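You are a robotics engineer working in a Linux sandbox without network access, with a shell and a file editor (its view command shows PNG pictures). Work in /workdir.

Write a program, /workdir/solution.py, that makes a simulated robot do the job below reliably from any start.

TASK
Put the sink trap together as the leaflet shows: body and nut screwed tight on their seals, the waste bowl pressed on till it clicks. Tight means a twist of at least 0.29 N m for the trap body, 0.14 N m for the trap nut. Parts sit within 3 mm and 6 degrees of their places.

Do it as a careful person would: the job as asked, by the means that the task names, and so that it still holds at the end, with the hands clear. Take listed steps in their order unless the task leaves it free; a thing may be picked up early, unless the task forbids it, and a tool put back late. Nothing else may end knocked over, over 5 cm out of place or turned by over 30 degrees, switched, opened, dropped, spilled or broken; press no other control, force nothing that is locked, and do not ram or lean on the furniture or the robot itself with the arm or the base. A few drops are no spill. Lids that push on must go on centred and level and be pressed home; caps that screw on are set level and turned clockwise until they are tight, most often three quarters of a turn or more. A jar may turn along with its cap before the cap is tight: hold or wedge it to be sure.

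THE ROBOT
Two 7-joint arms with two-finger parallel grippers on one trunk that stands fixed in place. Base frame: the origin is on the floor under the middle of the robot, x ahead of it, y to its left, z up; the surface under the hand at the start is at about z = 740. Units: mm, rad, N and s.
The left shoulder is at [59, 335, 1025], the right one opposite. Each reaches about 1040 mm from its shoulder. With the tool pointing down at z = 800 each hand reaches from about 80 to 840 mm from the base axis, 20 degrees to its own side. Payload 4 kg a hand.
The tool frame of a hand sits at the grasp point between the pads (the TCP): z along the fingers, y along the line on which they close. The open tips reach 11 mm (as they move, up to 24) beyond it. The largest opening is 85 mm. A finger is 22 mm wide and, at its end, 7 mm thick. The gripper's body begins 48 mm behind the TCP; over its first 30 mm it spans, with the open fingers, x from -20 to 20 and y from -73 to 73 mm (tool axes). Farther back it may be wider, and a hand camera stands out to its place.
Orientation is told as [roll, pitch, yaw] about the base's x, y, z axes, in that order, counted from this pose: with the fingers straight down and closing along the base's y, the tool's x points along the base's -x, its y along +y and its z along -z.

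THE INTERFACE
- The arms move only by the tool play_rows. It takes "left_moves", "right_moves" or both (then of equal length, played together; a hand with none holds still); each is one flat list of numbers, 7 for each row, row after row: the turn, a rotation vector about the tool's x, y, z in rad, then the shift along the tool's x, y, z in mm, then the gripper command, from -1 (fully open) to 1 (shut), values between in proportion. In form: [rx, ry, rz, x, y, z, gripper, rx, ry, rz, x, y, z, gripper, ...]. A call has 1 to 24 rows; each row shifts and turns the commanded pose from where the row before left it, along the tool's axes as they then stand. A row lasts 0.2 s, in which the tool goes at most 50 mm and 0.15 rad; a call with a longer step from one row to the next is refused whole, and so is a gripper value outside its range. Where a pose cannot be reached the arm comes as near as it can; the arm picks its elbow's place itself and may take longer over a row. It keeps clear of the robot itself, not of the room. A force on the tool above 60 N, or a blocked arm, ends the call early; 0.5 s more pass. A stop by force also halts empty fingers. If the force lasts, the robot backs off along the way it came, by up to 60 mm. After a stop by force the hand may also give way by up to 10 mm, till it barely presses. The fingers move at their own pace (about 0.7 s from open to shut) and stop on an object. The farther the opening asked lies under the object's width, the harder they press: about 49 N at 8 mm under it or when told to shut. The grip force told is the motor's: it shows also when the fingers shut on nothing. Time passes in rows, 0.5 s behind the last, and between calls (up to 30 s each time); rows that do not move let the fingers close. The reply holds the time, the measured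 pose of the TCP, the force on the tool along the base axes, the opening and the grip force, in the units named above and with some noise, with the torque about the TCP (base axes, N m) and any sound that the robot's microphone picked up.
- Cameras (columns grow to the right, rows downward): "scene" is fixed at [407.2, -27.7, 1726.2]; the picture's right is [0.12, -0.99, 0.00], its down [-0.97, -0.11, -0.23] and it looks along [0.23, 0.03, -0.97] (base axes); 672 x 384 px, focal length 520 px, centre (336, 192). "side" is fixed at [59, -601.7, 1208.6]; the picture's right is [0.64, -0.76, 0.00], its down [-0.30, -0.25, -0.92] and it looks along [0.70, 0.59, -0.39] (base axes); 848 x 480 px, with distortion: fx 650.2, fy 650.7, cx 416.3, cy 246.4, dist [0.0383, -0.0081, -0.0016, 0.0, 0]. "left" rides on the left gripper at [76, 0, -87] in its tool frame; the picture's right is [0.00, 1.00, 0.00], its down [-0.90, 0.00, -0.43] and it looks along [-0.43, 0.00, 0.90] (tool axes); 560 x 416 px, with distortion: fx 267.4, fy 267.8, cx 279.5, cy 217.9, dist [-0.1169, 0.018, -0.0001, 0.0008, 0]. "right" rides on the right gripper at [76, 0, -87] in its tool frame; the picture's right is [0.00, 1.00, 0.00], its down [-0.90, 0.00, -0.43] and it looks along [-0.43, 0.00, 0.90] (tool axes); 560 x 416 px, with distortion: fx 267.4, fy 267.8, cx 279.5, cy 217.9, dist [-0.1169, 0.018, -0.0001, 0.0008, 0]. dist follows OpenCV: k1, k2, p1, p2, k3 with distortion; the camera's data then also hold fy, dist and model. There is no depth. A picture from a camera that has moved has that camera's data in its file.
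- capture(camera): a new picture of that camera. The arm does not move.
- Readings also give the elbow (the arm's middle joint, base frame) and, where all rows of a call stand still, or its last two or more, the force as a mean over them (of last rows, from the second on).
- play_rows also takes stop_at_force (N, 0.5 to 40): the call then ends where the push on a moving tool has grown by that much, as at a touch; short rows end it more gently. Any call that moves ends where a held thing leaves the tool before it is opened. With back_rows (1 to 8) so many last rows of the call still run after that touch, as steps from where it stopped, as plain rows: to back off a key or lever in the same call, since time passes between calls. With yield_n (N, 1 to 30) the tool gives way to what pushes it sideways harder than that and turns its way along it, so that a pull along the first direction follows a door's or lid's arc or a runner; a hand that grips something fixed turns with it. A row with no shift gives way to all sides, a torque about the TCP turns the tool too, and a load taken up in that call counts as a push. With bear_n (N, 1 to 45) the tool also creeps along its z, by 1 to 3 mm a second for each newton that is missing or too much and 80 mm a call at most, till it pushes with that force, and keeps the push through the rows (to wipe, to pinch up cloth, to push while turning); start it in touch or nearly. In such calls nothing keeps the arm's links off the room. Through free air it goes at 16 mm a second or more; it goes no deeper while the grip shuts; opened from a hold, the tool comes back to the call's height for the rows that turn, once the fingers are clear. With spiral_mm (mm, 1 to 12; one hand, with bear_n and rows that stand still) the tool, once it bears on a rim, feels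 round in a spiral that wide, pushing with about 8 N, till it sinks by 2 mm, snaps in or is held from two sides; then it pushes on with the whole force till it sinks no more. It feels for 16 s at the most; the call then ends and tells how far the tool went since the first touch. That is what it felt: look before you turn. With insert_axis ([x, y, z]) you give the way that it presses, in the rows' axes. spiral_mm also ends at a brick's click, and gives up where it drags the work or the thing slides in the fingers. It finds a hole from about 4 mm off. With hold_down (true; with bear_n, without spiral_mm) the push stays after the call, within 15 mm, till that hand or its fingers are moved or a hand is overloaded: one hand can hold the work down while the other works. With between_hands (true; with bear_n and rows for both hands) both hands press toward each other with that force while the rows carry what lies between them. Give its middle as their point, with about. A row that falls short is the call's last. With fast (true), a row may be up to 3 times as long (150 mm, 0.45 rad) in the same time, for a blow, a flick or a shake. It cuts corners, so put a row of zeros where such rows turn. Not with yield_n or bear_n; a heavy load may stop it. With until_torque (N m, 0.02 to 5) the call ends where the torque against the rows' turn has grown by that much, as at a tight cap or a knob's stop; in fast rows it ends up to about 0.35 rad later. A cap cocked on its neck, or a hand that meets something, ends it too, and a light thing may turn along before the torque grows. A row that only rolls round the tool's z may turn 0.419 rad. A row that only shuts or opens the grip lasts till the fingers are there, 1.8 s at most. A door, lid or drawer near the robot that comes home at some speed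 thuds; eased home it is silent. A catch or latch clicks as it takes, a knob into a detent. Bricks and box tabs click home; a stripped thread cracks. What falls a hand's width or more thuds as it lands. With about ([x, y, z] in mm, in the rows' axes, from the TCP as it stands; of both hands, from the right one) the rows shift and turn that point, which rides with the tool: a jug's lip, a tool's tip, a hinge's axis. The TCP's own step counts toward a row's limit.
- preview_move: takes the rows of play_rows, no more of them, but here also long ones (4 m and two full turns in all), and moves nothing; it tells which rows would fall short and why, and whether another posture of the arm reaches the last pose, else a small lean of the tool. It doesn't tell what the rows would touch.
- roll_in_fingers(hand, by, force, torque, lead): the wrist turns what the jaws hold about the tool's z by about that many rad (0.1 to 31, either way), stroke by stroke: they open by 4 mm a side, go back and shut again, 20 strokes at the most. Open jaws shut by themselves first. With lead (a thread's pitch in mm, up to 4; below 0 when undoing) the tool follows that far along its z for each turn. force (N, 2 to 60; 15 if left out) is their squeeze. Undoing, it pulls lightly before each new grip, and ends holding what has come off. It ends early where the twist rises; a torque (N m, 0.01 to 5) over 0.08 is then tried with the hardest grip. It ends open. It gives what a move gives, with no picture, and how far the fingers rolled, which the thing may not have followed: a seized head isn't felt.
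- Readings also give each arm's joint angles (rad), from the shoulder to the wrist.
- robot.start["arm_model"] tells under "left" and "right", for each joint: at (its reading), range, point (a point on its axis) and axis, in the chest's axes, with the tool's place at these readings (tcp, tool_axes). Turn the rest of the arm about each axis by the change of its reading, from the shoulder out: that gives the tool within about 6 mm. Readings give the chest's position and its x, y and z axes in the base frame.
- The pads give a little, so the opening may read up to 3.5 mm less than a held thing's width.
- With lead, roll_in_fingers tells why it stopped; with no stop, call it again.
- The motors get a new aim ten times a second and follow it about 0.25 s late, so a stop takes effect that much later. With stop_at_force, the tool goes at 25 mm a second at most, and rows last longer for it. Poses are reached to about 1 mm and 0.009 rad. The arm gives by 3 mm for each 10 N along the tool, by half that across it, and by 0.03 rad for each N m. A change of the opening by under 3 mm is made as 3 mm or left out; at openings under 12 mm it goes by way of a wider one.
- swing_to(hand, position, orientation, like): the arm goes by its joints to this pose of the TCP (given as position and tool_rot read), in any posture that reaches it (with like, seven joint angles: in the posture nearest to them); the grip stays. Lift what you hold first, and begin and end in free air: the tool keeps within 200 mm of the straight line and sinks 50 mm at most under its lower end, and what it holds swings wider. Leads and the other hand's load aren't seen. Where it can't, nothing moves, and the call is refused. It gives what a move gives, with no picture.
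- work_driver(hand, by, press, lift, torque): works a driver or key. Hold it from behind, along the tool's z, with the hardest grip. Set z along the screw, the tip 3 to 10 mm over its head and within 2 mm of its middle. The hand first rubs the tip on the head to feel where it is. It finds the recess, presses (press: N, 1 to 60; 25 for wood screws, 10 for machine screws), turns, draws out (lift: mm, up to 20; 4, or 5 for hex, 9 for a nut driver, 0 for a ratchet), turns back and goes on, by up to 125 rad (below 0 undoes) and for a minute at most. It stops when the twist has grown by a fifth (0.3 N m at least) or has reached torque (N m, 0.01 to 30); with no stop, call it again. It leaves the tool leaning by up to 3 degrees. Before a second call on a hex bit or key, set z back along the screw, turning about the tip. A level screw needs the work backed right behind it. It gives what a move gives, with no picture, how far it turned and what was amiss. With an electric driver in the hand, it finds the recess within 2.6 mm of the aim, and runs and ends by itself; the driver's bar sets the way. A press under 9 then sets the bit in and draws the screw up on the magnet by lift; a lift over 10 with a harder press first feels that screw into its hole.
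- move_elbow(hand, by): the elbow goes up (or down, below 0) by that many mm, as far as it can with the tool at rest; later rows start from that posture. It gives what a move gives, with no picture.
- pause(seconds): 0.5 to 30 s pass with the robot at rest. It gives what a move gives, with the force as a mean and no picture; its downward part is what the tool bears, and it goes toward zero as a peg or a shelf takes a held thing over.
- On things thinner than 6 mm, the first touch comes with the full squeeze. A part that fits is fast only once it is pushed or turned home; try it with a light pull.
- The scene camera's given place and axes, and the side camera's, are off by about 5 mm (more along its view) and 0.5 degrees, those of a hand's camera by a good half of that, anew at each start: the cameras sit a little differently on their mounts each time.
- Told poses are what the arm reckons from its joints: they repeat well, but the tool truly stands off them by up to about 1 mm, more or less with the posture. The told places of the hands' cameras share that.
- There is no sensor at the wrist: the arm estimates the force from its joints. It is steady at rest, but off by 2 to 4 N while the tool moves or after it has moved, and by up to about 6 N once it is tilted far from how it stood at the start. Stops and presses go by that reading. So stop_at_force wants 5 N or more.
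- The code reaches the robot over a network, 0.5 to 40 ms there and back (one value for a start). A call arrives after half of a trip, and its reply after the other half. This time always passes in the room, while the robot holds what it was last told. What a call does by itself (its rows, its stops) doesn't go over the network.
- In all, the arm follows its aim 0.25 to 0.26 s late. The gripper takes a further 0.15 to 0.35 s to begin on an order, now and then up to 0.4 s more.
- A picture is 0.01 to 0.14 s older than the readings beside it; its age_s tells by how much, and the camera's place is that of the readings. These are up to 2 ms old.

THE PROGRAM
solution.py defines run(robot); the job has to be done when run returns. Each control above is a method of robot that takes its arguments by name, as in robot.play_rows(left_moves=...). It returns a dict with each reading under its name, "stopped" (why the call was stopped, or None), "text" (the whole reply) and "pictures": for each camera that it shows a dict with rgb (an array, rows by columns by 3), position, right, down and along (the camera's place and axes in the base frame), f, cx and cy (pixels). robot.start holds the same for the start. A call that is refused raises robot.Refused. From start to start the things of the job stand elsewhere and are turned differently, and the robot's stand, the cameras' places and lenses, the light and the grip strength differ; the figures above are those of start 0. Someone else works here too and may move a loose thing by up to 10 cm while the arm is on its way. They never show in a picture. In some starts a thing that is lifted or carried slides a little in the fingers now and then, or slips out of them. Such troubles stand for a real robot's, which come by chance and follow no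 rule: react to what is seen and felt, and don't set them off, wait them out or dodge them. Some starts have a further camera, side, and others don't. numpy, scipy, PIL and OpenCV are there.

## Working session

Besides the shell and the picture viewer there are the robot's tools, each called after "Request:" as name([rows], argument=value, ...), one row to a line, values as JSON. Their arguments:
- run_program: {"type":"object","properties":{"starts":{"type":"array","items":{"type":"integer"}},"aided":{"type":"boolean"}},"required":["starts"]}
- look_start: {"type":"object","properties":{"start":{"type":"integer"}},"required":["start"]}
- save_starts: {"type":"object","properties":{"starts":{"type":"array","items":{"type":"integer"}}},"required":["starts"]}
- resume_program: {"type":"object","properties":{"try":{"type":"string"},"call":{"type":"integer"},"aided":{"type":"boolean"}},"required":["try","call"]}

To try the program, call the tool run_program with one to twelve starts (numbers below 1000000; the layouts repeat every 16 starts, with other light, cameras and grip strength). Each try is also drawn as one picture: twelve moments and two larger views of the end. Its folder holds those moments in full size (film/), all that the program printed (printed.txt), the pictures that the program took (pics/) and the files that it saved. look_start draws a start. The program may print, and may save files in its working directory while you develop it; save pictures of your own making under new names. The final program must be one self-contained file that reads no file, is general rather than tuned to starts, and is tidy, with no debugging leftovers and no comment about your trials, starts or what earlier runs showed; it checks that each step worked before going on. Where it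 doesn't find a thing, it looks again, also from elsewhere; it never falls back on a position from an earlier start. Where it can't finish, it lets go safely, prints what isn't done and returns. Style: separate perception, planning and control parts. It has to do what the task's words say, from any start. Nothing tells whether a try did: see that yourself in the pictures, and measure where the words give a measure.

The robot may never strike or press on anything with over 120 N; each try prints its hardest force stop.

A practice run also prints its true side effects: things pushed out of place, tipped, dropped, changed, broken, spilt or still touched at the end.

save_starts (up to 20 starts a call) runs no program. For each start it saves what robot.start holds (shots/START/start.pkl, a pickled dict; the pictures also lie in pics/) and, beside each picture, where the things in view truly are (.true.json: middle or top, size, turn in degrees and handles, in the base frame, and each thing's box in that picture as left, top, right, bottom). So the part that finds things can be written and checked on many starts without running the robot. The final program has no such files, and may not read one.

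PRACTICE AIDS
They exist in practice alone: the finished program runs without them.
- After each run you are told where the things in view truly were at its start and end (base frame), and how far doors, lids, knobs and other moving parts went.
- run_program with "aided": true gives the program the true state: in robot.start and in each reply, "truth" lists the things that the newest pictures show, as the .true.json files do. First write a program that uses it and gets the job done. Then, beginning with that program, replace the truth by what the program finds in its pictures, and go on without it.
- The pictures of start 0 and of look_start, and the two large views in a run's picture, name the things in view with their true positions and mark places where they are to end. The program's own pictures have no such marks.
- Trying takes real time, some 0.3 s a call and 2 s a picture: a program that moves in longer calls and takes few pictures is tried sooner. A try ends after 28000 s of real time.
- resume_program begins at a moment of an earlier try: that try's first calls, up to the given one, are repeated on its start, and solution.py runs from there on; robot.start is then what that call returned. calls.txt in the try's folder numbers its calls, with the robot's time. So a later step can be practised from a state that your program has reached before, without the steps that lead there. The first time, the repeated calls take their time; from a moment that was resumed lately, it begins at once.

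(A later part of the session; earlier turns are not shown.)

```bash
cd /workdir; cat src/50_plan*
```

```text
# ======================================================================================
# Planning: grasps and routes
# ======================================================================================

PARKING_SPOT = np.array([385.0, 140.0, TABLE])
TURNING_SPOT = np.array([375.0, 270.0, TABLE])
HOVER_HEIGHT = TABLE + 150.0
CARRY_HEIGHT = TRAY_RAILS + 10.0
PITCH_RANGE = (-0.7, 0.9)
STROKE = 4.2


class Grip(namedtuple("Grip", "width opening tips offset", defaults=[0.0])):
    """How a part is held.

    The jaws come in at the opening and shut to the width. The fingertips then stand at the height
    tips over the part's foot. A seal is taken by its wall, at an offset from its axis.
    """


GRIPS = {CUP: Grip(58.3, 84, 20.0), CUP_SEAL: Grip(5.8, 18, 0.8, offset=26.0), BODY: Grip(40.0, 58, 58.5),
         PIPE: Grip(32.0, 50, 68.0), PIPE_SEAL: Grip(7.2, 18, 1.2, offset=16.1), NUT: Grip(50.0, 68, 6.0),
         BOWL: Grip(57.6, 76, 25.0), STRAINER: Grip(58.9, 77, 9.0), STOPPER: Grip(14.0, 32, 16.0)}


class Grasp:
    """A hand's way onto a placed part at an orientation R. It is square if it comes along the part's axis.

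    A grasp that is not square may be slid along the axis from the part's usual place.
    """

    def __init__(self, placed, R, slide=0.0):
        self.placed, self.part, self.grip, self.slide = placed, placed.part, GRIPS[placed.part], slide
        sine, _, cosine = -placed.pose.axis @ R
        self.square, self.by_wall = cosine > 0.995, self.grip.offset > 0
        self.opening = self.grip.opening if self.square or self.by_wall else min(2 * self.part.radius + 22, OPEN)
        pads = placed.pose.to_world((self.grip.tips + slide + 11 * abs(sine) + 5 * cosine) * UP)
        if self.by_wall and not self.square:
            # The fingertips' lower corners have to be at the wall.
            pads -= 7 * np.sign(sine) * unit(np.cross(placed.pose.axis, R[:, 1]))
        self.pose = Pose(pads + self.grip.offset * R[:, 1], R).advanced(5 - fingertip_reach(self.grip.width))
        lowest = placed.bottom + min(self.grip.tips, 3.0)
        self.lifted = 0.0 if self.square else max(lowest - self.outline()[:, 2].min(), 0.0)
        self.pose = self.pose.raised(self.lifted)
        self.rise = max(fingertip_reach(self.opening) + 10 - self.pose.to_local(placed.skin)[:, 2].min(), 24.0)

    @property
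    def approach(self):
        """The pose on the way in at which the fingertips are still clear of the part."""
        return self.pose.advanced(-self.rise)

    def outline(self):
        """Points on the hand, both open and shut."""
        return np.concatenate([Gripper(self.pose, gap).skin for gap in (self.opening, self.grip.width)])

    def holds(self, gap):
        """Whether shut jaws this far apart have the part between them."""
        return abs(gap - self.grip.width) < 2.8 if self.square else 3.5 < gap < self.opening - 6

    def load(self, tool):
        """The part in a tool's frame, as the pads centre and straighten it when they shut."""
        pose = self.placed.seen_from(tool).pose
        pads = pose.to_world(pose.to_local([0, 0, 15])[2] * UP)
        straight = rotvec_of(turn_between(pose.axis, unit(pose.axis * [1, 0, 1])))
        return Placed(self.part, pose.turned(straight, pads).shifted([0, -self.grip.offset - pads[1], 0]))

    def room(self, obstacles):
        """The least distance from the hand, on its way in, to the obstacles; zero if it cannot get in."""
        points = self.outline()
        upper = points[self.pose.to_local(points)[:, 2] < -5]
        if self.lifted > 13 or points[:, 2].min() < self.placed.bottom - 0.5 or upper[:, 2].min() < TRAY_RAILS + 1:
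            return 0.0
        if not (self.square or self.by_wall) and clearance([Gripper(self.pose, self.opening)], [self.placed]) < 3:
            return 0.0
        way = (self.pose, self.approach, self.approach.raised(50), self.approach.raised(100))
        return clearance([Gripper(pose, self.opening) for pose in way], obstacles)


def grasp_from_above(placed, yaw):
    return Grasp(placed, pointing_down(UP, yaw).R)


def yaw_along(arm, heading):
    """The handiest yaw at which the jaws close along a heading."""
    return arm.sign * ((arm.sign * (heading - np.pi / 2) + 0.5) % np.pi - 0.5)


def clearance(bodies, obstacles):
    """The least distance from hands and parts to a list of other hands and parts."""
    centre = np.mean([body.pose.p for body in bodies], axis=0)
    points = np.concatenate([np.zeros((0, 3))] + [thing.skin for thing in obstacles])
    points = points[np.linalg.norm((points - centre)[:, :2], axis=1) < 260]
    return min(body.clearance(points) for body in bodies)


def lifted_clear(pose, gap, obstacles, margin):
    """A hand's pose, raised as far as it takes to keep a margin from the obstacles."""
    while clearance([Gripper(pose, gap)], obstacles) < margin and pose.p[2] < TABLE + 300:
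        pose = pose.raised(10.0)
    return pose


def square_grasps(arm, placed):
    """The grasps along the axis of a part that stands about upright."""
    if placed.pose.tilt > 0.64:
        return []
    lean = turn_between(UP, placed.pose.axis)
    return [Grasp(placed, lean @ pointing_down(UP, arm.sign * yaw).R) for yaw in np.arange(-0.4, 5.3, 0.2)]


def slanting_grasps(arm, placed):
    """The other grasps from above whose jaws close about level and across a part's axis."""
    part, axis, turns = placed.part, placed.pose.axis, []
    if placed.pose.tilt > 2.5:
        turns += [turn_between(UP, -axis) @ pointing_down(UP, k * np.pi / 8).R for k in range(16)]
    for lean in (0.0, 0.16, 0.3, 0.5, 0.69, 0.89):
        for k in range(16 if lean else 1):
            z = np.sin(lean) * level(heading_of(axis) + k * np.pi / 8) - np.cos(lean) * UP
            y = np.cross(z, axis)
            if np.linalg.norm(y) > 0.15 and abs(unit(y)[2]) < 0.35 and (part not in SEALS or -z @ axis > 0.85):
                turns += [np.column_stack([np.cross(side, z), side, z]) for side in (unit(y), -unit(y))]
    slides = [slide for slide in (0, 4, -18, -36, -54) if slide == 0 or 4 < GRIPS[part].tips + 11 + slide < part.height]
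    return [Grasp(placed, R, slide) for R in turns for slide in slides]


def setting_down(load):
    """The tool's pitch at which a held part is set down, and the part's tilt then.

    It is stood upright if the wrist pitches that far, else laid on its side, else left upside down.
    """
    lean = np.arctan2(load.pose.axis[0], -load.pose.axis[2])
    for tilt, slack in ((0.0, STEADY_TILT[load.part]), (SIDE_TILT[load.part], 0.3), (np.pi, np.pi)):
        pitch = float(np.clip(lean - np.sign(lean) * tilt, *PITCH_RANGE))
        if abs(abs(lean - pitch) - tilt) <= slack:
            return pitch, abs(lean - pitch)


def plan_grasps(arm, grasps, obstacles, failed=()):
    """Those of the grasps that are in reach and leave room round the hand, best first.

    Best are square grasps, then those from which the part can be set down most upright. A leaning seal
    is best taken on its high side, clear of what it leans on. Ways that have failed at this place come last.
    """
    ranked = []
    for grasp in grasps:
        yaw = arm.sign * arm.yaw_of(grasp.pose)
        in_reach = all(arm.reaches(pose) for pose in (grasp.pose, grasp.approach, grasp.pose.raised(20)))
        room = grasp.room(obstacles) if in_reach and -0.5 < yaw < 5.3 else 0.0
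        if room > 1.5:
            merit = min(room, 12.0) - 1.5 * abs(yaw) - 5 * (np.pi - grasp.pose.tilt)
            merit -= 0.3 * grasp.lifted + 0.1 * abs(grasp.slide)
            merit += 20 if grasp.square else -20 * setting_down(grasp.load(grasp.pose))[1]
            merit += 15 * ramp(grasp.outline()[:, 2].min(), TRAY_RAILS - 4, TRAY_RAILS) * grasp.by_wall
            merit -= sum(30 * ramp(angle_between(grasp.pose.R, other.pose.R), 1.5, 0.0) for other in failed
                         if np.linalg.norm(other.placed.middle - grasp.placed.middle) < 15)
            ranked.append((merit, grasp))
    return [grasp for _, grasp in sorted(ranked, key=lambda pair: -pair[0])]


def plan_room_for(placed):
    """Where the trap is slid to, away from a part that lies against it."""
    spots = [WORK_SPOT + 85 * level(heading) for heading in np.radians([90, 135, 180, 225, 270])]
    return max(spots, key=lambda spot: np.linalg.norm(spot - placed.middle))


def plan_set_down(arm, things):
    """The tool pose that sets the held part on a free spot of the table, as upright as may be."""
    if arm.grasp.square:
        spot, tool = PARKING_SPOT, tool_for(arm.load, UP, pointing_down(UP))
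    else:
        spot, tool = TURNING_SPOT, pointing_down(UP, arm.sign * np.pi / 2, setting_down(arm.load)[0])
    spots = [(spot + [0, step, 0]) * [1, arm.sign, 1] for step in (0, 70, 140)]
    spot = max(spots, key=lambda spot: min([100] + [np.linalg.norm((it.middle - spot)[:2]) for it in things]))
    held = arm.load.carried_by(tool)
    return tool.shifted(held.resting_on(spot).pose.p - held.pose.p)


def plan_route(arm, goal, lowest, obstacles, margin=10.0):
    """Poses that lead to a goal, no higher than the things on the way make necessary.

    The way is a staircase over the straight line, starting at the height lowest; it ends with
    a step down where the goal lies lower.
    """
    start = arm.aim
    yaw, rest = arm.turning(start, goal)
    count = 2 + int(np.linalg.norm((goal.p - start.p)[:2]) / 15 + (abs(yaw) + np.linalg.norm(rest)) / 0.3)

    def room(pose):
        return clearance([Gripper(pose, arm.gap)] + ([arm.load.carried_by(pose)] if arm.load else []), obstacles)

    def on_line(share, z):
        return arm.between(start, goal, share).at_height(z)

    height, margin = max(lowest, start.p[2]), min(margin, room(goal) - 1)
    height += next((rise for rise in range(0, 90, 5) if room(on_line(0, height + rise)) >= margin), 0)
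    margin = min(margin, room(on_line(0, height)))
    shares, corners = np.linspace(0, 1, count), [on_line(0, height)]
    for before, share in zip(shares, shares[1:]):
        if room(on_line(share, height)) >= margin:
            continue
        if goal.p[2] > height and np.linalg.norm((on_line(share, 0).p - goal.p)[:2]) < 130:
            needed = goal.p[2]
        else:
            needed = height
        ahead = shares[(shares >= share) & (shares <= share + 6 / count)]
        while min(room(on_line(s, needed)) for s in ahead) < margin and needed < TABLE + 330:
            needed += 15.0
        corners += [on_line(before, height), on_line(before, needed)]
        height = needed
    corners += [on_line(1, height), goal]
    previous = [start, *corners]
    return [b for a, b in zip(previous, corners)
            if np.linalg.norm(a.p - b.p) > 1.0 or angle_between(a.R, b.R) > 0.02] or [goal]


def tool_for(load, foot, tool):
    """The tool pose, near a given one, that brings a held part's foot to a point with the part upright."""
    R = turn_between(tool.R @ load.pose.axis, UP) @ tool.R
    return Pose(foot - R @ load.pose.p, R)


def home_pose(arm, yaw=0.0):
    return pointing_down([460, 250 * arm.sign, 1000], yaw)


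def aside_pose(arm):
    """Where a hand waits while the other one works in the middle or on its side."""
    return pointing_down([430, 400 * arm.sign, 1000])


def far_watch_pose(arm):
    return pointing_sideways([420, 240 * arm.sign, 980], -arm.sign * np.pi / 2, 0.3)


def watch_pose(arm, trap):
    """Where a hand stands to see the trap from its own side."""
    height = max(90.0, trap.part.height - 50)
    return pointing_sideways(trap.pose.p + [0, 115 * arm.sign, height], -arm.sign * np.pi / 2, 0.15)


def cup_vice_pose(arm, trap):
    return pointing_sideways(trap.pose.p + 24.5 * UP, -arm.sign * np.pi / 2, np.radians(27)).advanced(-5)


def barrel_vice_pose(arm, trap):
    return pointing_sideways(trap.pose.p + 77 * UP, -arm.sign * np.pi / 2, 0.05).advanced(-8)
```

```bash
cd /workdir; cat src/55_skills*
```

```text
# ======================================================================================
# Skills: moving about, handling loose parts, working on the trap
# ======================================================================================

DOWN_POSTURE = (-0.3, 0.5, -0.8, 1.55, 0.37, 1.25, 2.55)
SIDE_POSTURE = (-0.85, 1.05, -0.7, 2.05, -0.82, 0.9, 2.6)
TRAY_LOOKOUTS = ((600, 200, 1000), (480, 130, 1000), (560, 330, 980), (660, 110, 970))
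FRONT_LOOKOUTS = ((560, 480, 1000), (350, 400, 1000), (350, 150, 1000))
CLOSE_LOOKS = ((-20, 70, 0), (-20, -70, 0), (0, 0, 0))
PUSHES = (12, 20, 28, 36, 45)


class Hands:
    """Both arms at the bench: how they move about, and how they find, take and put down loose parts."""

    def __init__(self, robot):
        self.rig, self.bench = Rig(robot), Bench()
        self.left, self.right = self.rig.arms
        self.failed_grasps = []

    def obstacles(self, arm, without=None):
        return self.bench.things(without) + [self.rig.other(arm).gripper]

    def travel(self, arm, goal):
        """Take a downward hand to a pose: empty well above the parts, loaded low over the table."""
        if arm.load:
            lowest = CARRY_HEIGHT + max(pose.p[2] - arm.load.carried_by(pose).bottom for pose in (arm.pose, goal))
            speed, margin = 35.0, 10.0
        else:
            lowest, speed, margin = min(HOVER_HEIGHT, goal.p[2]), 45.0, 20.0
        arm.move(*plan_route(arm, arm.within_reach(goal), lowest, self.obstacles(arm), margin), speed=speed)

    def go_home(self, arm):
        """Bring an empty hand to its resting pose, pointing down in a known posture."""
        if arm.points_down:
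            self.travel(arm, home_pose(arm, arm.yaw_of(arm.aim)))
        else:
            arm.move(far_watch_pose(arm))
        arm.swing(home_pose(arm), DOWN_POSTURE)

    def go_watch(self, arm):
        """Bring an empty hand to where its camera sees the trap from the side."""
        if arm.points_down:
            self.travel(arm, home_pose(arm, arm.yaw_of(arm.aim)))
            arm.swing(far_watch_pose(arm), SIDE_POSTURE)
        arm.open_to(OPEN)
        goal = watch_pose(arm, self.bench.trap)
        if np.linalg.norm(goal.p - arm.aim.p) > 8:
            arm.move(goal)

    def point_down(self, arm):
        if not arm.points_down:
            self.go_home(arm)

    def take_sides(self, arm):
        """Make one hand the worker, pointing down, and the other the watcher."""
        self.point_down(arm)
        self.go_watch(self.rig.other(arm))

    def hand_for(self, worker, place):
        """The hand that is to work at a place, with the other one out of its way."""
        inward = -place[1] * worker.sign
        at_hand = inward < 0 or inward < 160 and worker.reaches(pointing_down(place).at_height(TABLE + 80))
        arm = worker if at_hand else self.rig.other(worker)
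        other = self.rig.other(arm)
        if place[1] * arm.sign < 40 or other.points_down and other.pose.p[1] * other.sign < 200:
            self.point_down(other)
            if np.linalg.norm(aside_pose(other).p - other.aim.p) > 20:
                self.travel(other, aside_pose(other))
        self.point_down(arm)
        return arm

    def look_down_on(self, arm, place):
        goal = pointing_down(place).at_height(HOVER_HEIGHT)
        self.travel(arm, lifted_clear(goal, arm.gap, self.obstacles(arm), 15.0))
        return arm.look()

    def close_views(self, arm, place):
        arm.open_to(OPEN)
        return [self.look_down_on(arm, place + offset) for offset in CLOSE_LOOKS]

    def overview(self, lookouts):
        """Pictures of the table from both hands, each on its own side."""
        views = []
        for x, y, z in lookouts:
            for arm in self.rig.arms:
                self.travel(arm, pointing_down([x, y * arm.sign, z]))
                views.append(arm.look(slack=1.0))
        return views

    def likely_places(self, part):
        """Where to look for a part: where it was last, then wherever on the table there is something like it."""
        if part in self.bench.mislaid:
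            yield self.bench.mislaid[part]
        for arm in self.rig.arms:
            self.go_home(arm)
            arm.open_to(OPEN)
        views = self.overview(TRAY_LOOKOUTS + FRONT_LOOKOUTS)
        yield from (sighting.placed.middle for sighting in self.bench.candidates(views, part, TABLE_BOUNDS)[:3])

    def find(self, worker, part):
        """Bring a hand over a loose part and measure how it lies. Returns that hand."""
        bench = self.bench
        if part in bench.loose:
            arm = self.hand_for(worker, bench.loose[part].middle)
            if bench.locate(self.look_down_on(arm, bench.loose[part].middle), part, reach=20):
                return arm
            bench.mislay(part)
        for place in self.likely_places(part):
            for _ in range(3):
                arm = self.hand_for(worker, place)
                if not bench.identify(self.close_views(arm, place), part, place):
                    break
                looked_at, place = place, bench.loose[part].middle
                if np.linalg.norm((place - looked_at)[:2]) < 40:
                    return arm
                bench.mislay(part)
        if bench.fitted:
            bench.note(bench.seat_of(part))
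        raise Trouble(f"the {part.name} was not found")

    def pick(self, worker, part):
        """Take a part squarely. One that is askew, cramped or beyond the worker's reach is first set down anew."""
        bench = self.bench
        for _ in range(7):
            riding = bench.on_trap(part)
            arm = worker if riding else self.find(worker, part)
            placed = bench.loose[part]
            grasps = square_grasps(arm, placed) + slanting_grasps(arm, placed)
            grasps = plan_grasps(arm, grasps, self.obstacles(arm, part), self.failed_grasps)
            cramped = bench.fitted and bench.off_axis(placed) < 100 and not (grasps and grasps[0].square)
            if cramped and not riding and not bench.trap_astray:
                self.slide_trap(arm, plan_room_for(placed))
                bench.mislay(part)
                continue
            grasp = self.come_near(arm, part, grasps)
            self.take(arm, grasp if riding else self.aimed_anew(arm, grasp), bench.top + 12 if riding else CARRY_HEIGHT)
            if arm is worker and grasp.square and not bench.trap_astray:
                return
            self.put_down(arm, plan_set_down(arm, bench.things()))
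            if bench.trap_astray:
                self.slide_trap(arm, WORK_SPOT)
        raise Trouble(f"the {part.name} could not be stood up")

    def come_near(self, arm, part, grasps):
        """Choose the first grasp that the arm gets to, and come down to just short of it."""
        for grasp in grasps[:24]:
            over = grasp.approach.at_height(max(arm.aim.p[2], grasp.approach.p[2]))
            if arm.can_pass(arm.within_reach(over), grasp.approach, grasp.pose):
                break
        else:
            self.bench.mislay(part)
            raise Trouble(f"there is no way to take the {part.name}")
        self.failed_grasps.append(grasp)
        arm.open_to(grasp.opening)
        self.travel(arm, over)
        if arm.feel(grasp.approach, force=10.0):
            self.bench.mislay(part)
            raise Trouble(f"something stands in the way to the {part.name}")
        return grasp

    def aimed_anew(self, arm, grasp):
        """A grasp on a loose part, corrected by a last look from close by."""
        part = grasp.part
        still_there = self.bench.locate(arm.look(), part, reach=8)
        grasp = Grasp(self.bench.loose[part], grasp.pose.R, grasp.slide)
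        self.bench.mislay(part)
        if not still_there:
            raise Trouble(f"the {part.name} is no longer where it was")
        return grasp

    def take(self, arm, grasp, height):
        """Come down round a part, grip it and lift it until its lowest point is at about a height."""
        self.reach_round(arm, grasp)
        self.close_on(arm)
        arm.load = grasp.load(arm.pose)
        self.bench.mislay(grasp.part)
        self.failed_grasps.pop()
        arm.move(arm.aim.raised(max(12.0, height - grasp.placed.bottom)), speed=10.0)
        self.check_load(arm)

    def reach_round(self, arm, grasp):
        """Lower the open fingers on either side of a part."""
        arm.grasp = grasp
        arm.open_to(grasp.opening)
        arm.settle(grasp.approach, tolerance=0.8)
        if arm.feel(grasp.pose) and grasp.pose.to_local(arm.pose.p)[2] < -2:
            raise Trouble(f"the fingers met something on their way round the {grasp.part.name}")
        if grasp.part not in SEALS:
            arm.settle(grasp.pose, tolerance=0.7)

    def close_on(self, arm):
        """Shut the jaws on the part between them."""
        if not arm.grasp.holds(arm.grip(SHUT)):
            raise Trouble(f"the jaws did not shut on the {arm.grasp.part.name} as they should")

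    def check_load(self, arm):
        if not arm.grasp.holds(arm.gap):
            raise Lost(f"the {arm.load.part.name} is not in the fingers")

    def let_go(self, arm, rise=0.0):
        """Open the fingers and draw back until they are clear of the part, and by at least rise."""
        if arm.load:
            self.bench.note(arm.held)
            arm.load = None
        arm.grip(arm.grasp.opening)
        arm.back_off(max(rise, arm.grasp.rise))

    def put_down(self, arm, goal):
        """Set the held part on the table, which it meets with the tool at about a given pose."""
        part, square = arm.load.part, arm.grasp.square
        self.travel(arm, goal.raised(22))
        self.check_load(arm)
        arm.feel(goal.raised(-3 if square else -10), speed=2.0)
        self.let_go(arm)
        if square:
            self.bench.note(stood_up(self.bench.loose[part]))
        else:
            self.bench.mislay(part)

    def follow_trap(self, sighting):
        if sighting.score < FOLLOWED:
            raise Displaced("the trap is not where it was")
        self.bench.note_trap(sighting.placed.pose)

    def slide_trap(self, worker, spot):
        """Take the trap by its topmost firm part and slide it over the table to a spot."""
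        bench = self.bench
        part = next(part for part in reversed(bench.fitted) if part not in (*SEALS, STRAINER, STOPPER))
        arm = self.hand_for(worker, bench.base.p)
        arm.open_to(OPEN)
        view, loose = self.look_down_on(arm, bench.base.p), list(bench.loose.values())
        self.follow_trap(find_near([view], bench.trap, loose, reach=12.0, lift=0.4, turned=False))
        grasps = plan_grasps(arm, square_grasps(arm, bench.seat_of(part)), loose, self.failed_grasps)
        self.reach_round(arm, self.come_near(arm, part, grasps))
        self.close_on(arm)
        self.failed_grasps.pop()
        arm.move(arm.aim.shifted(spot - bench.base.p), speed=8.0)
        bench.note_trap(Pose(arm.pose.p, bench.base.R))
        self.let_go(arm, bench.top + 34 - arm.pose.p[2])


class Fitter(Hands):
    """Work on the trap: one hand sets on, pushes or turns a part, while the other watches or holds."""

    def __init__(self, robot):
        super().__init__(robot)
        self.vice = None
        self.misfit = False

    def side_views(self, arm):
        """Pictures from a working hand and from the hand that watches it."""
        return [arm.look(), self.rig.other(arm).look(slack=1.0)]

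    def come_over_trap(self, arm, height, yaw):
        self.take_sides(arm)
        self.travel(arm, pointing_down(self.bench.base.p, yaw).at_height(height))

    def sight_trap(self, arm):
        self.follow_trap(find_near(self.side_views(arm), self.bench.trap, reach=12.0, lift=0.4, turned=False))

    def sight_rider(self, arm, part, askew=False):
        """See how a part sits on the trap. Returns its middle's height over its seat, or None."""
        trap, rider = find_trap_and_rider(self.side_views(arm), self.bench.trap, part, askew)
        self.follow_trap(trap)
        if rider.score < FOLLOWED:
            return None
        self.bench.note(rider.placed)
        return rider.placed.middle[2] - part.middle[2] - trap.placed.pose.p[2] - SEAT[part]

    def height_over_seat(self, arm, part):
        above = self.sight_rider(arm, part)
        if above is None:
            raise Trouble(f"the {part.name} does not sit on the trap as it should")
        return above

    def may_stay(self, arm, part, height):
        """Look for a part on the trap. Returns whether it sits there well enough to go on from."""
        bench = self.bench
        self.come_over_trap(arm, max(bench.top, bench.loose[part].skin[:, 2].max()) + 45, 0.0)
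        above = self.sight_rider(arm, part, askew=True)
        if above is None:
            bench.mislay(part)
            return False
        if above < 6 and part in (BODY, NUT) or part is BOWL and self.rig.heard_click():
            return True
        off, tilt = bench.off_axis(bench.loose[part]), bench.loose[part].pose.tilt
        if part in (*SEALS, STOPPER):
            return not self.misfit and off < 4
        return not self.misfit and off < 2 and tilt < 0.06 and above < height - SEAT[part] + 2.5

    def set_on_trap(self, arm, part, height, force=8.0):
        """Fetch a part and set it on the trap with its foot at a height, unless it sits there already."""
        bench = self.bench
        if bench.on_trap(part) and self.may_stay(arm, part, height):
            return
        if part in bench.loose:
            self.take_sides(arm)
        self.pick(arm, part)
        self.line_up(arm)
        self.lower_onto(arm, height, force)
        self.let_go(arm, max(bench.top, arm.held.skin[:, 2].max()) + 36 - arm.pose.p[2])

    def line_up(self, arm):
        """Bring the held part onto the trap's axis, just over its top."""
        bench, part = self.bench, arm.load.part

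        def over(height):
            foot = bench.base.at_height(bench.top + height).p
            return tool_for(arm.load, foot, pointing_down(foot))

        self.travel(arm, over(14))
        self.go_watch(self.rig.other(arm))
        for attempt in range(4):
            self.check_load(arm)
            trap, held = find_trap_and_load(self.side_views(arm), bench.trap, arm.held, arm.pose)
            self.follow_trap(trap)
            if held.score < FOLLOWED:
                raise Trouble(f"the {part.name} does not sit in the fingers as it should")
            arm.load = held.placed.seen_from(arm.pose)
            off = np.linalg.norm((held.placed.pose.p - bench.base.p)[:2])
            if attempt > 0 and off < 0.6:
                return
            arm.settle(over(4), tolerance=0.45)
            if attempt > 0 and off < 1.0:
                return

    def lower_onto(self, arm, height, force):
        """Lower the held part along the trap's axis until its foot is at a height over the table."""
        start, goal = arm.aim, arm.aim.raised(TABLE + height - arm.held.pose.p[2])
        inside = goal.p[2] + min(6.0, 0.75 * (self.bench.trap.part.height - height))
        if arm.load.part in SEALS:
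            arm.feel(goal, force=5.0, speed=1.5)
            return
        if arm.feel(goal.raised(-2.0), speed=2.0):
            arm.bear(force)
        if arm.pose.p[2] > inside:
            arm.bear(force + 4, rows=10, spiral_mm=3)
        if arm.pose.p[2] > inside:
            arm.back_off(start.p[2] - arm.pose.p[2] + 5)
            raise Trouble(f"the {arm.load.part.name} does not go into its place")

    def confirm(self, arm, part):
        if not -4 < self.height_over_seat(arm, part) < 2 or self.bench.loose[part].pose.tilt > 0.07:
            raise Misfit(f"the {part.name} is not in its place")
        self.bench.add(part)

    def push_down(self, arm, gap, yaw, start, end, forces, done):
        """Push with the fingertips, a gap apart round the trap's axis, from one height toward another.

        The push grows through the forces until done() holds. Returns whether it came to that.
        """
        arm.grip(gap)
        arm.roll_to(yaw)
        arm.settle(pointing_down(self.bench.base.p, yaw).at_height(start + fingertip_reach(gap)), tolerance=0.45)
        arm.feel(arm.aim.raised(end - start), force=8.0, speed=2.0)
        for force in forces:
            arm.bear(force, rows=10)
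            if done():
                return True
        return False

    def seat_seal(self, arm, seal, gap):
        """Push a seal down its neck with the fingertips until it lies level on its seat."""
        bench, end, home = self.bench, TABLE + SEAT[seal] + seal.height, False
        for attempt in range(5):
            above, placed = self.height_over_seat(arm, seal), bench.loose[seal]
            if home and above < 2.5 and placed.pose.tilt < 0.12:
                bench.add(seal)
                return
            if bench.off_axis(placed) > 4 or attempt > 1 and placed.bottom > bench.top - 1:
                break
            yaw = yaw_along(arm, heading_of(placed.pose.axis) if placed.pose.tilt > 0.05 else (attempt + 1) * np.pi / 2)
            home = self.push_down(arm, gap, yaw, max(placed.skin[:, 2].max(), bench.top) + 4, end - 0.5,
                                  PUSHES[attempt:], lambda: arm.fingertips < end + 1)
            arm.back_off(6)
            arm.grip(gap + 12)
            arm.move(arm.aim.at_height(bench.top + 40))
        raise Misfit(f"the {seal.name} does not go down to its seat")

    def take_neck(self, arm, above=0.0):
        """Grip the body's neck from above, at the hand's present yaw."""
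        self.reach_round(arm, grasp_from_above(self.bench.seat_of(BODY, above), arm.yaw_of(arm.aim)))
        self.close_on(arm)

    def turn_by_neck(self, arm, angle, push, above=0.0):
        """One clockwise stroke on the body's neck.

        A push keeps the cup from turning along; without one, the whole trap turns and is slid
        back to the work spot.
        """
        self.take_neck(arm, above)
        if push:
            arm.bear(push, rows=int(np.ceil(angle / 0.25)), roll=angle)
        else:
            arm.move(Pose([*WORK_SPOT[:2], arm.aim.p[2]], turn(-angle * UP) @ arm.aim.R), speed=5.0)
        self.bench.note_trap(Pose(arm.pose.p, turn(-angle * UP) @ self.bench.base.R))
        self.let_go(arm)

    def point_spout(self, arm, heading, push=0.0):
        """Turn the trap clockwise on the table until its spout has about this heading."""
        self.come_over_trap(arm, self.bench.top + 34, arm.yaw_of(arm.aim) if arm.points_down else 0.0)
        for _ in range(4):
            angle = (heading_of(self.bench.base.R[:, 0]) - heading + 0.35) % (2 * np.pi) - 0.35
            if angle < 0.35:
                return
            arm.roll_to(min(angle, STROKE) + 0.3)
            self.sight_trap(arm)
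            self.turn_by_neck(arm, min(angle, STROKE), push)
        raise Trouble("the trap does not turn")

    def close_vice(self, arm, goal, width):
        """Take hold of the trap from the side."""
        self.vice = arm
        arm.move(goal.advanced(-70))
        if arm.feel(goal, force=9.0) and np.linalg.norm(arm.pose.p - goal.p) > 3:
            raise Trouble("the holding hand does not get round the trap")
        arm.settle(goal, tolerance=0.6)
        if abs(arm.grip(SHUT) - width) > 3:
            raise Trouble("the holding hand did not shut on the trap")

    def open_vice(self):
        arm, self.vice = self.vice, None
        arm.grip(OPEN)
        arm.back_off(70)
        self.go_watch(arm)

    def tighten(self, arm, wanted, reach):
        """Twist what the hand grips against the holding hand. Returns the greatest twist measured."""
        def twist():
            return (arm.twist() - self.vice.twist()) / 2

        rest = [Pose()] * 3
        arm.play(rest)
        idle, start, peak, stalled = twist(), arm.yaw_of(arm.pose), 0.0, 0
        while peak < wanted and stalled < 8 and start - arm.yaw_of(arm.pose) < reach:
            arm.play([Pose(R=turn((0.01 if peak > 0.15 else 0.022) * UP))] + rest)
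            now = twist() - idle
            stalled = stalled + 1 if 0.25 < peak and now < peak + 0.02 else 0
            peak = max(peak, now)
        return peak
```

```bash
cd /workdir; cat src/60_job*; cat src/38_bench*
```

```text
# ======================================================================================
# The job
# ======================================================================================

BODY_TWIST = 0.29
NUT_TWIST = 0.14
ATTEMPTS = 8


class Job(Fitter):
    """The leaflet's steps, each with its checks. Any step can be begun again after a trouble."""

    def get_ready(self):
        """Both hands look over the table, from more places if need be, until all parts are found."""
        for arm in self.rig.arms:
            arm.open_to(OPEN)
            self.go_home(arm)
        views = []
        for lookout in TRAY_LOOKOUTS:
            views += self.overview([lookout])
            self.bench.take_stock(views)
            if len(self.bench.loose) == len(PARTS):
                break

    def set_out_cup(self):
        """The cup is stood in the open, where both hands get at it and check their cameras against it."""
        bench = self.bench
        side = bench.loose[CUP].middle[1] if CUP in bench.loose else 1.0
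        for arm in sorted(self.rig.arms, key=lambda arm: -arm.sign * side):
            self.find(arm, CUP)
            if bench.off_axis(bench.loose[CUP]) > 20 or bench.loose[CUP].pose.tilt > 0.02:
                self.pick(arm, CUP)
                self.put_down(arm, tool_for(arm.load, WORK_SPOT, pointing_down(WORK_SPOT)))
                self.find(arm, CUP)
            if arm.mounting is None:
                self.calibrate_camera(arm, bench.loose[CUP])
        bench.note_trap(bench.loose[CUP].pose)
        bench.add(CUP)

    def calibrate_camera(self, arm, cup):
        if self.bench.off_axis(cup) > 20 or cup.pose.tilt > 0.02:
            raise Trouble("the cup does not stand on the work spot")
        arm.open_to(OPEN)
        views = []
        for ahead in (70, 0):
            arm.move(pointing_down(cup.pose.p + [ahead, 0, 92]))
            views.append(arm.look())
        for yaw in (1.5, 3.0):
            arm.spin_to(arm.sign * yaw)
            views.append(arm.look())
        arm.spin_to(0.0)
        mounting, score = calibrate(views, cup)
        if score < FOUND:
            raise Trouble("the cup did not show clearly from all sides")
        arm.mounting = mounting

    def fit_cup_seal(self):
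        """The red seal goes over the cup's neck, down to its shoulder."""
        self.set_on_trap(self.left, CUP_SEAL, CUP.height - 1)
        self.seat_seal(self.left, CUP_SEAL, gap=51.0)

    def fit_body(self):
        """The body is set on the cup's thread and screwed down until it sinks no more."""
        arm, bench, last = self.left, self.bench, np.inf
        self.set_on_trap(arm, BODY, SEAT[BODY] + 9)
        for _ in range(12):
            arm.roll_to(STROKE + 0.3)
            above = self.height_over_seat(arm, BODY)
            if above < 2.0 and last - above < 0.7:
                bench.note_trap(Pose(bench.base.p, bench.loose[BODY].pose.R))
                bench.add(BODY)
                return
            last = above
            self.turn_by_neck(arm, STROKE, push=15.0, above=above)
        raise Misfit("the trap body does not screw down")

    def tighten_body(self):
        """The body is twisted tight while the other hand holds the cup, with the spout out of its way."""
        arm, bench, yaw = self.left, self.bench, 1.5 * np.pi + 0.2
        self.point_spout(arm, np.radians(115), push=15.0)
        arm.roll_to(yaw)
        self.sight_trap(arm)
        self.take_neck(arm)
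        self.close_vice(self.right, cup_vice_pose(self.right, bench.trap), GRIPS[CUP].width)
        twist = self.tighten(arm, BODY_TWIST + 0.23, reach=0.7)
        bench.note_trap(bench.base.turned((arm.yaw_of(arm.pose) - yaw) * UP))
        arm.grip(arm.grasp.opening)
        self.open_vice()
        arm.back_off(arm.grasp.rise)
        if twist < BODY_TWIST + 0.1:
            raise Trouble("the trap body is not tight yet")
        print(f"The trap body is tight: {twist:.2f} N m.")

    def turn_spout_away(self):
        """The spout is turned away from the left hand, which is to hold the body later."""
        self.point_spout(self.left, np.radians(-90))
        self.left.roll_to(0.0)
        self.sight_trap(self.left)
        self.go_home(self.left)

    def fit_pipe(self):
        """The dip pipe slides into the body, black band up."""
        self.set_on_trap(self.left, PIPE, SEAT[PIPE])
        self.confirm(self.left, PIPE)

    def fit_pipe_seal(self):
        """The blue seal is pushed down the pipe onto the body's neck."""
        self.set_on_trap(self.left, PIPE_SEAL, self.bench.trap.part.height - 2)
        self.seat_seal(self.left, PIPE_SEAL, gap=34.3)

    def fit_nut(self):
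        """The nut goes over the pipe and is screwed tight on the blue seal while the body is held."""
        arm, bench = self.right, self.bench
        self.set_on_trap(arm, NUT, SEAT[NUT] + 8.5)
        above = self.height_over_seat(arm, NUT)
        self.close_vice(self.left, barrel_vice_pose(self.left, bench.trap), 52.0)
        self.reach_round(arm, grasp_from_above(bench.seat_of(NUT, above), arm.yaw_of(arm.aim)))
        for _ in range(4):
            if arm.screw(by=9.0, lead=3.0, torque=0.2):
                break
        arm.roll_to(max(arm.yaw_of(arm.aim), -4.4), per_row=0.15)
        self.close_on(arm)
        twist = self.tighten(arm, NUT_TWIST + 0.2, reach=0.7)
        self.let_go(arm, bench.top + 34 - arm.pose.p[2])
        self.open_vice()
        arm.roll_to(0.0)
        if twist < NUT_TWIST + 0.12:
            raise Trouble("the trap nut is not tight yet")
        self.confirm(arm, NUT)
        print(f"The trap nut is tight: {twist:.2f} N m.")

    def fit_bowl(self):
        """The waste bowl is set on the pipe and pressed until it clicks."""
        arm, rig, top = self.right, self.rig, TABLE + SEAT[BOWL] + BOWL.height
        if not self.bench.on_trap(BOWL):
            self.go_home(arm)
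            rig.sounds.clear()
        self.set_on_trap(arm, BOWL, SEAT[BOWL] + 1)
        if not rig.heard_click():
            self.height_over_seat(arm, BOWL)
            if not self.push_down(arm, 45.0, 0.0, top + 6, top - 2, PUSHES[1:], rig.heard_click):
                arm.play([Pose([0, 0, 0.5])] * 5)
            arm.back_off(30)
        if not rig.heard_click():
            raise Misfit("the waste bowl did not click")
        self.confirm(arm, BOWL)

    def fit_strainer(self):
        """The strainer is laid into the bowl."""
        self.set_on_trap(self.right, STRAINER, SEAT[STRAINER], force=10.0)
        self.confirm(self.right, STRAINER)

    def fit_stopper(self):
        """The stopper is set into the strainer and pressed home; the fingertips feel its height."""
        arm, top = self.right, TABLE + SEAT[STOPPER] + STOPPER.height
        self.set_on_trap(arm, STOPPER, SEAT[STOPPER], force=20.0)
        self.height_over_seat(arm, STOPPER)
        home = self.push_down(arm, SHUT, 0.0, top + 12, top - 2, PUSHES[1:3], lambda: abs(arm.fingertips - top) < 1.8)
        arm.back_off(30)
        if not home:
            raise Misfit("the waste stopper does not go home")
        self.bench.add(STOPPER)

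    def stand_clear(self):
        for arm in self.rig.arms:
            self.go_home(arm)

    def steps(self):
        return [self.get_ready, self.set_out_cup, self.fit_cup_seal, self.fit_body, self.tighten_body,
                self.turn_spout_away, self.fit_pipe, self.fit_pipe_seal, self.fit_nut, self.fit_bowl,
                self.fit_strainer, self.fit_stopper, self.stand_clear]

    def release(self, arm, lost):
        """Free a downward hand. A part that it carries is set on the table; one that is in the trap stays."""
        bench = self.bench
        if not arm.load:
            if arm.reading("grip_force") > 5:
                arm.grip(arm.gap + 18)
            return
        held = arm.held
        if lost or bench.over_trap(held) and held.bottom < bench.top + 1:
            arm.load = None
            bench.note(held)
            arm.grip(arm.grasp.opening)
        else:
            arm.move(arm.aim.raised(10))
            self.put_down(arm, plan_set_down(arm, bench.things()))
        if not bench.on_trap(held.part):
            bench.mislay(held.part)

    def recover(self, trouble):
        """Let go of everything safely and bring the hands to where a step can begin again."""
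        bench = self.bench
        for arm in self.rig.arms:
            arm.aim = arm.pose
        self.misfit = isinstance(trouble, Misfit)
        trap_known = not isinstance(trouble, Displaced) or bench.locate_trap(self.side_views(self.left))
        downward = [arm for arm in self.rig.arms if arm.points_down]
        for arm in downward:
            self.release(arm, isinstance(trouble, Lost))
        if self.vice:
            self.open_vice()
        for arm in downward:
            nearby = [thing.skin[:, 2].max() + 45 for thing in bench.things()
                      if np.linalg.norm((thing.middle - arm.pose.p)[:2]) < 100]
            arm.back_off(8)
            arm.move(arm.aim.at_height(max([arm.aim.p[2], HOVER_HEIGHT, *nearby])), speed=25.0)
        if not trap_known:
            trap_known = bench.locate_trap(self.close_views(self.hand_for(self.left, bench.base.p), bench.base.p))
        if trap_known and bench.trap_astray and not any(map(bench.on_trap, PARTS)):
            self.slide_trap(self.left, WORK_SPOT)

    def carry_out(self, step, trouble=None):
        """Do a step, beginning again after each trouble. Returns the last trouble if it did not get done."""
        self.misfit = False
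        for _ in range(ATTEMPTS):
            try:
                if trouble:
                    self.recover(trouble)
                step()
                return None
            except Trouble as new_trouble:
                trouble = new_trouble
                print(f"{name_of(step)}: {trouble}")
        return trouble


def name_of(step):
    return step.__name__.replace("_", " ")


def run(robot):
    job = Job(robot)
    steps = job.steps()
    for index, step in enumerate(steps):
        trouble = job.carry_out(step)
        if trouble:
            job.carry_out(job.stand_clear, trouble)
            print("Not done: " + ", ".join(map(name_of, steps[index:])))
            return
    print("The trap is put together.")


# ======================================================================================
# Perception: what is known about the bench
# ======================================================================================

WORK_SPOT = np.array([420.0, 0.0, TABLE])
SEARCH_ORDER = (CUP_SEAL, PIPE_SEAL, NUT, BODY, CUP, BOWL, PIPE, STRAINER, STOPPER)
TRAYS_BOUNDS = (340.0, 860.0, -520.0, 520.0)
TABLE_BOUNDS = (200.0, 920.0, -620.0, 620.0)
FOUND = 0.45
FOLLOWED = 0.35


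def ways_to_rest(part, tumbled=False):
    low = (TABLE + TRAY_FLOOR) / 2
    return rest_poses(part, low, tumbled) + (rest_poses(part, TRAY_RAILS) if part in SEALS else [])


def bounds_round(place, reach):
    return place[0] - reach, place[0] + reach, place[1] - reach, place[1] + reach


def stood_up(placed):
    return Placed(placed.part, upright(*placed.pose.p, heading_of(placed.pose.R[:, 0])))


class Bench:
    """The trap as far as it stands, the loose parts' poses, and where mislaid parts were last."""

    def __init__(self):
        self.base, self.fitted = Pose(WORK_SPOT), ()
        self.loose, self.mislaid = {}, {}

    @property
    def trap(self):
        return Placed(assembly(self.fitted), self.base)

    @property
    def top(self):
        """The height of the trap's top."""
        return TABLE + self.trap.part.height

    @property
    def trap_astray(self):
        return np.linalg.norm(self.base.p - WORK_SPOT) > 30

    def things(self, without=None):
        loose = [placed for part, placed in self.loose.items() if part is not without]
        return loose + ([self.trap] if self.fitted else [])

    def seat_of(self, part, above=0.0):
        return Placed(part, self.base.raised(SEAT[part] + above))

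    def off_axis(self, placed):
        return np.linalg.norm((placed.middle - self.base.p)[:2])

    def over_trap(self, placed):
        return bool(self.fitted) and self.off_axis(placed) < 25

    def on_trap(self, part):
        """Whether a part that is not yet fitted was last known to be on the trap."""
        return part in self.loose and self.over_trap(self.loose[part])

    def note(self, placed):
        self.loose[placed.part] = placed
        self.mislaid.pop(placed.part, None)

    def note_trap(self, pose):
        base = upright(*pose.p[:2], TABLE, heading_of(pose.R[:, 0]))
        for part in list(filter(self.on_trap, self.loose)):
            self.loose[part] = self.loose[part].shifted(base.p - self.base.p)
        self.base = base

    def mislay(self, part):
        """Forget how a part lies and keep only its place."""
        if part in self.loose:
            self.mislaid[part] = self.loose.pop(part).middle

    def add(self, part):
        self.loose.pop(part, None)
        if part not in self.fitted:
            self.fitted += (part,)

    def take_stock(self, views):
        """Note the standing parts that the pictures show and that are not yet known."""
        for part in (part for part in SEARCH_ORDER if part not in self.loose):
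            sightings = search(views, ways_to_rest(part), TRAYS_BOUNDS, self.things())
            if sightings and sightings[0].score > FOUND:
                self.note(sightings[0].placed)

    def candidates(self, views, part, bounds):
        """Sightings, best first, of a part that may lie any way."""
        return search(views, ways_to_rest(part, tumbled=True), bounds, self.things(part))

    def identify(self, views, part, place):
        """Find how a part lies from several close pictures round a place. Returns whether it is there."""
        others = self.things(part)
        sightings = [find_leaning(views, rough.placed, others)
                     for rough in self.candidates(views, part, bounds_round(place, 120))[:2]]
        if not sightings or max(sighting.score for sighting in sightings) < FOUND:
            return False
        placed = max(sightings, key=lambda sighting: sighting.score).placed
        if placed.pose.tilt < 0.08:
            placed = measure(views, stood_up(placed), others).placed
        self.note(placed if self.fitted else placed.resting_on(Pose(placed.middle).at_height(TABLE).p))
        return True

    def locate(self, view, part, reach):
        """Measure a loose part that rests as it did, near its last place. Returns whether it is there."""
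        others, known = self.things(part), self.loose[part]
        standing = known.pose.tilt < 0.02
        placed, score = find_near([view], known, others, reach, lift=3.0 if standing else 0.3, turned=standing)
        if score < FOUND:
            return False
        if standing and view.slack > 1:
            placed = Placed(part, placed.pose.at_height(TABLE))
        elif standing:
            on_rails = part in SEALS or known.bottom > TRAY_RAILS - 2
            floors = (TABLE, TRAY_FLOOR, TRAY_RAILS) if on_rails else (TABLE, TRAY_FLOOR)
            drop, ray = min((z - placed.pose.p[2] for z in floors), key=abs), placed.middle - view.camera.p
            placed = measure([view], placed.shifted(ray * drop / ray[2]), others, lift=0.3).placed
        self.note(placed)
        return True

    def locate_trap(self, views):
        """Look for the trap well round its last place. Returns whether it was found."""
        model = Placed(self.trap.part, Pose(TABLE * UP, self.base.R))
        others = [placed for part, placed in self.loose.items() if not self.on_trap(part)]
        sightings = search(views, [model], bounds_round(self.base.p, 120), others)
        if not sightings or sightings[0].score < FOUND:
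            return False
        self.note_trap(sightings[0].placed.pose)
        return True
```

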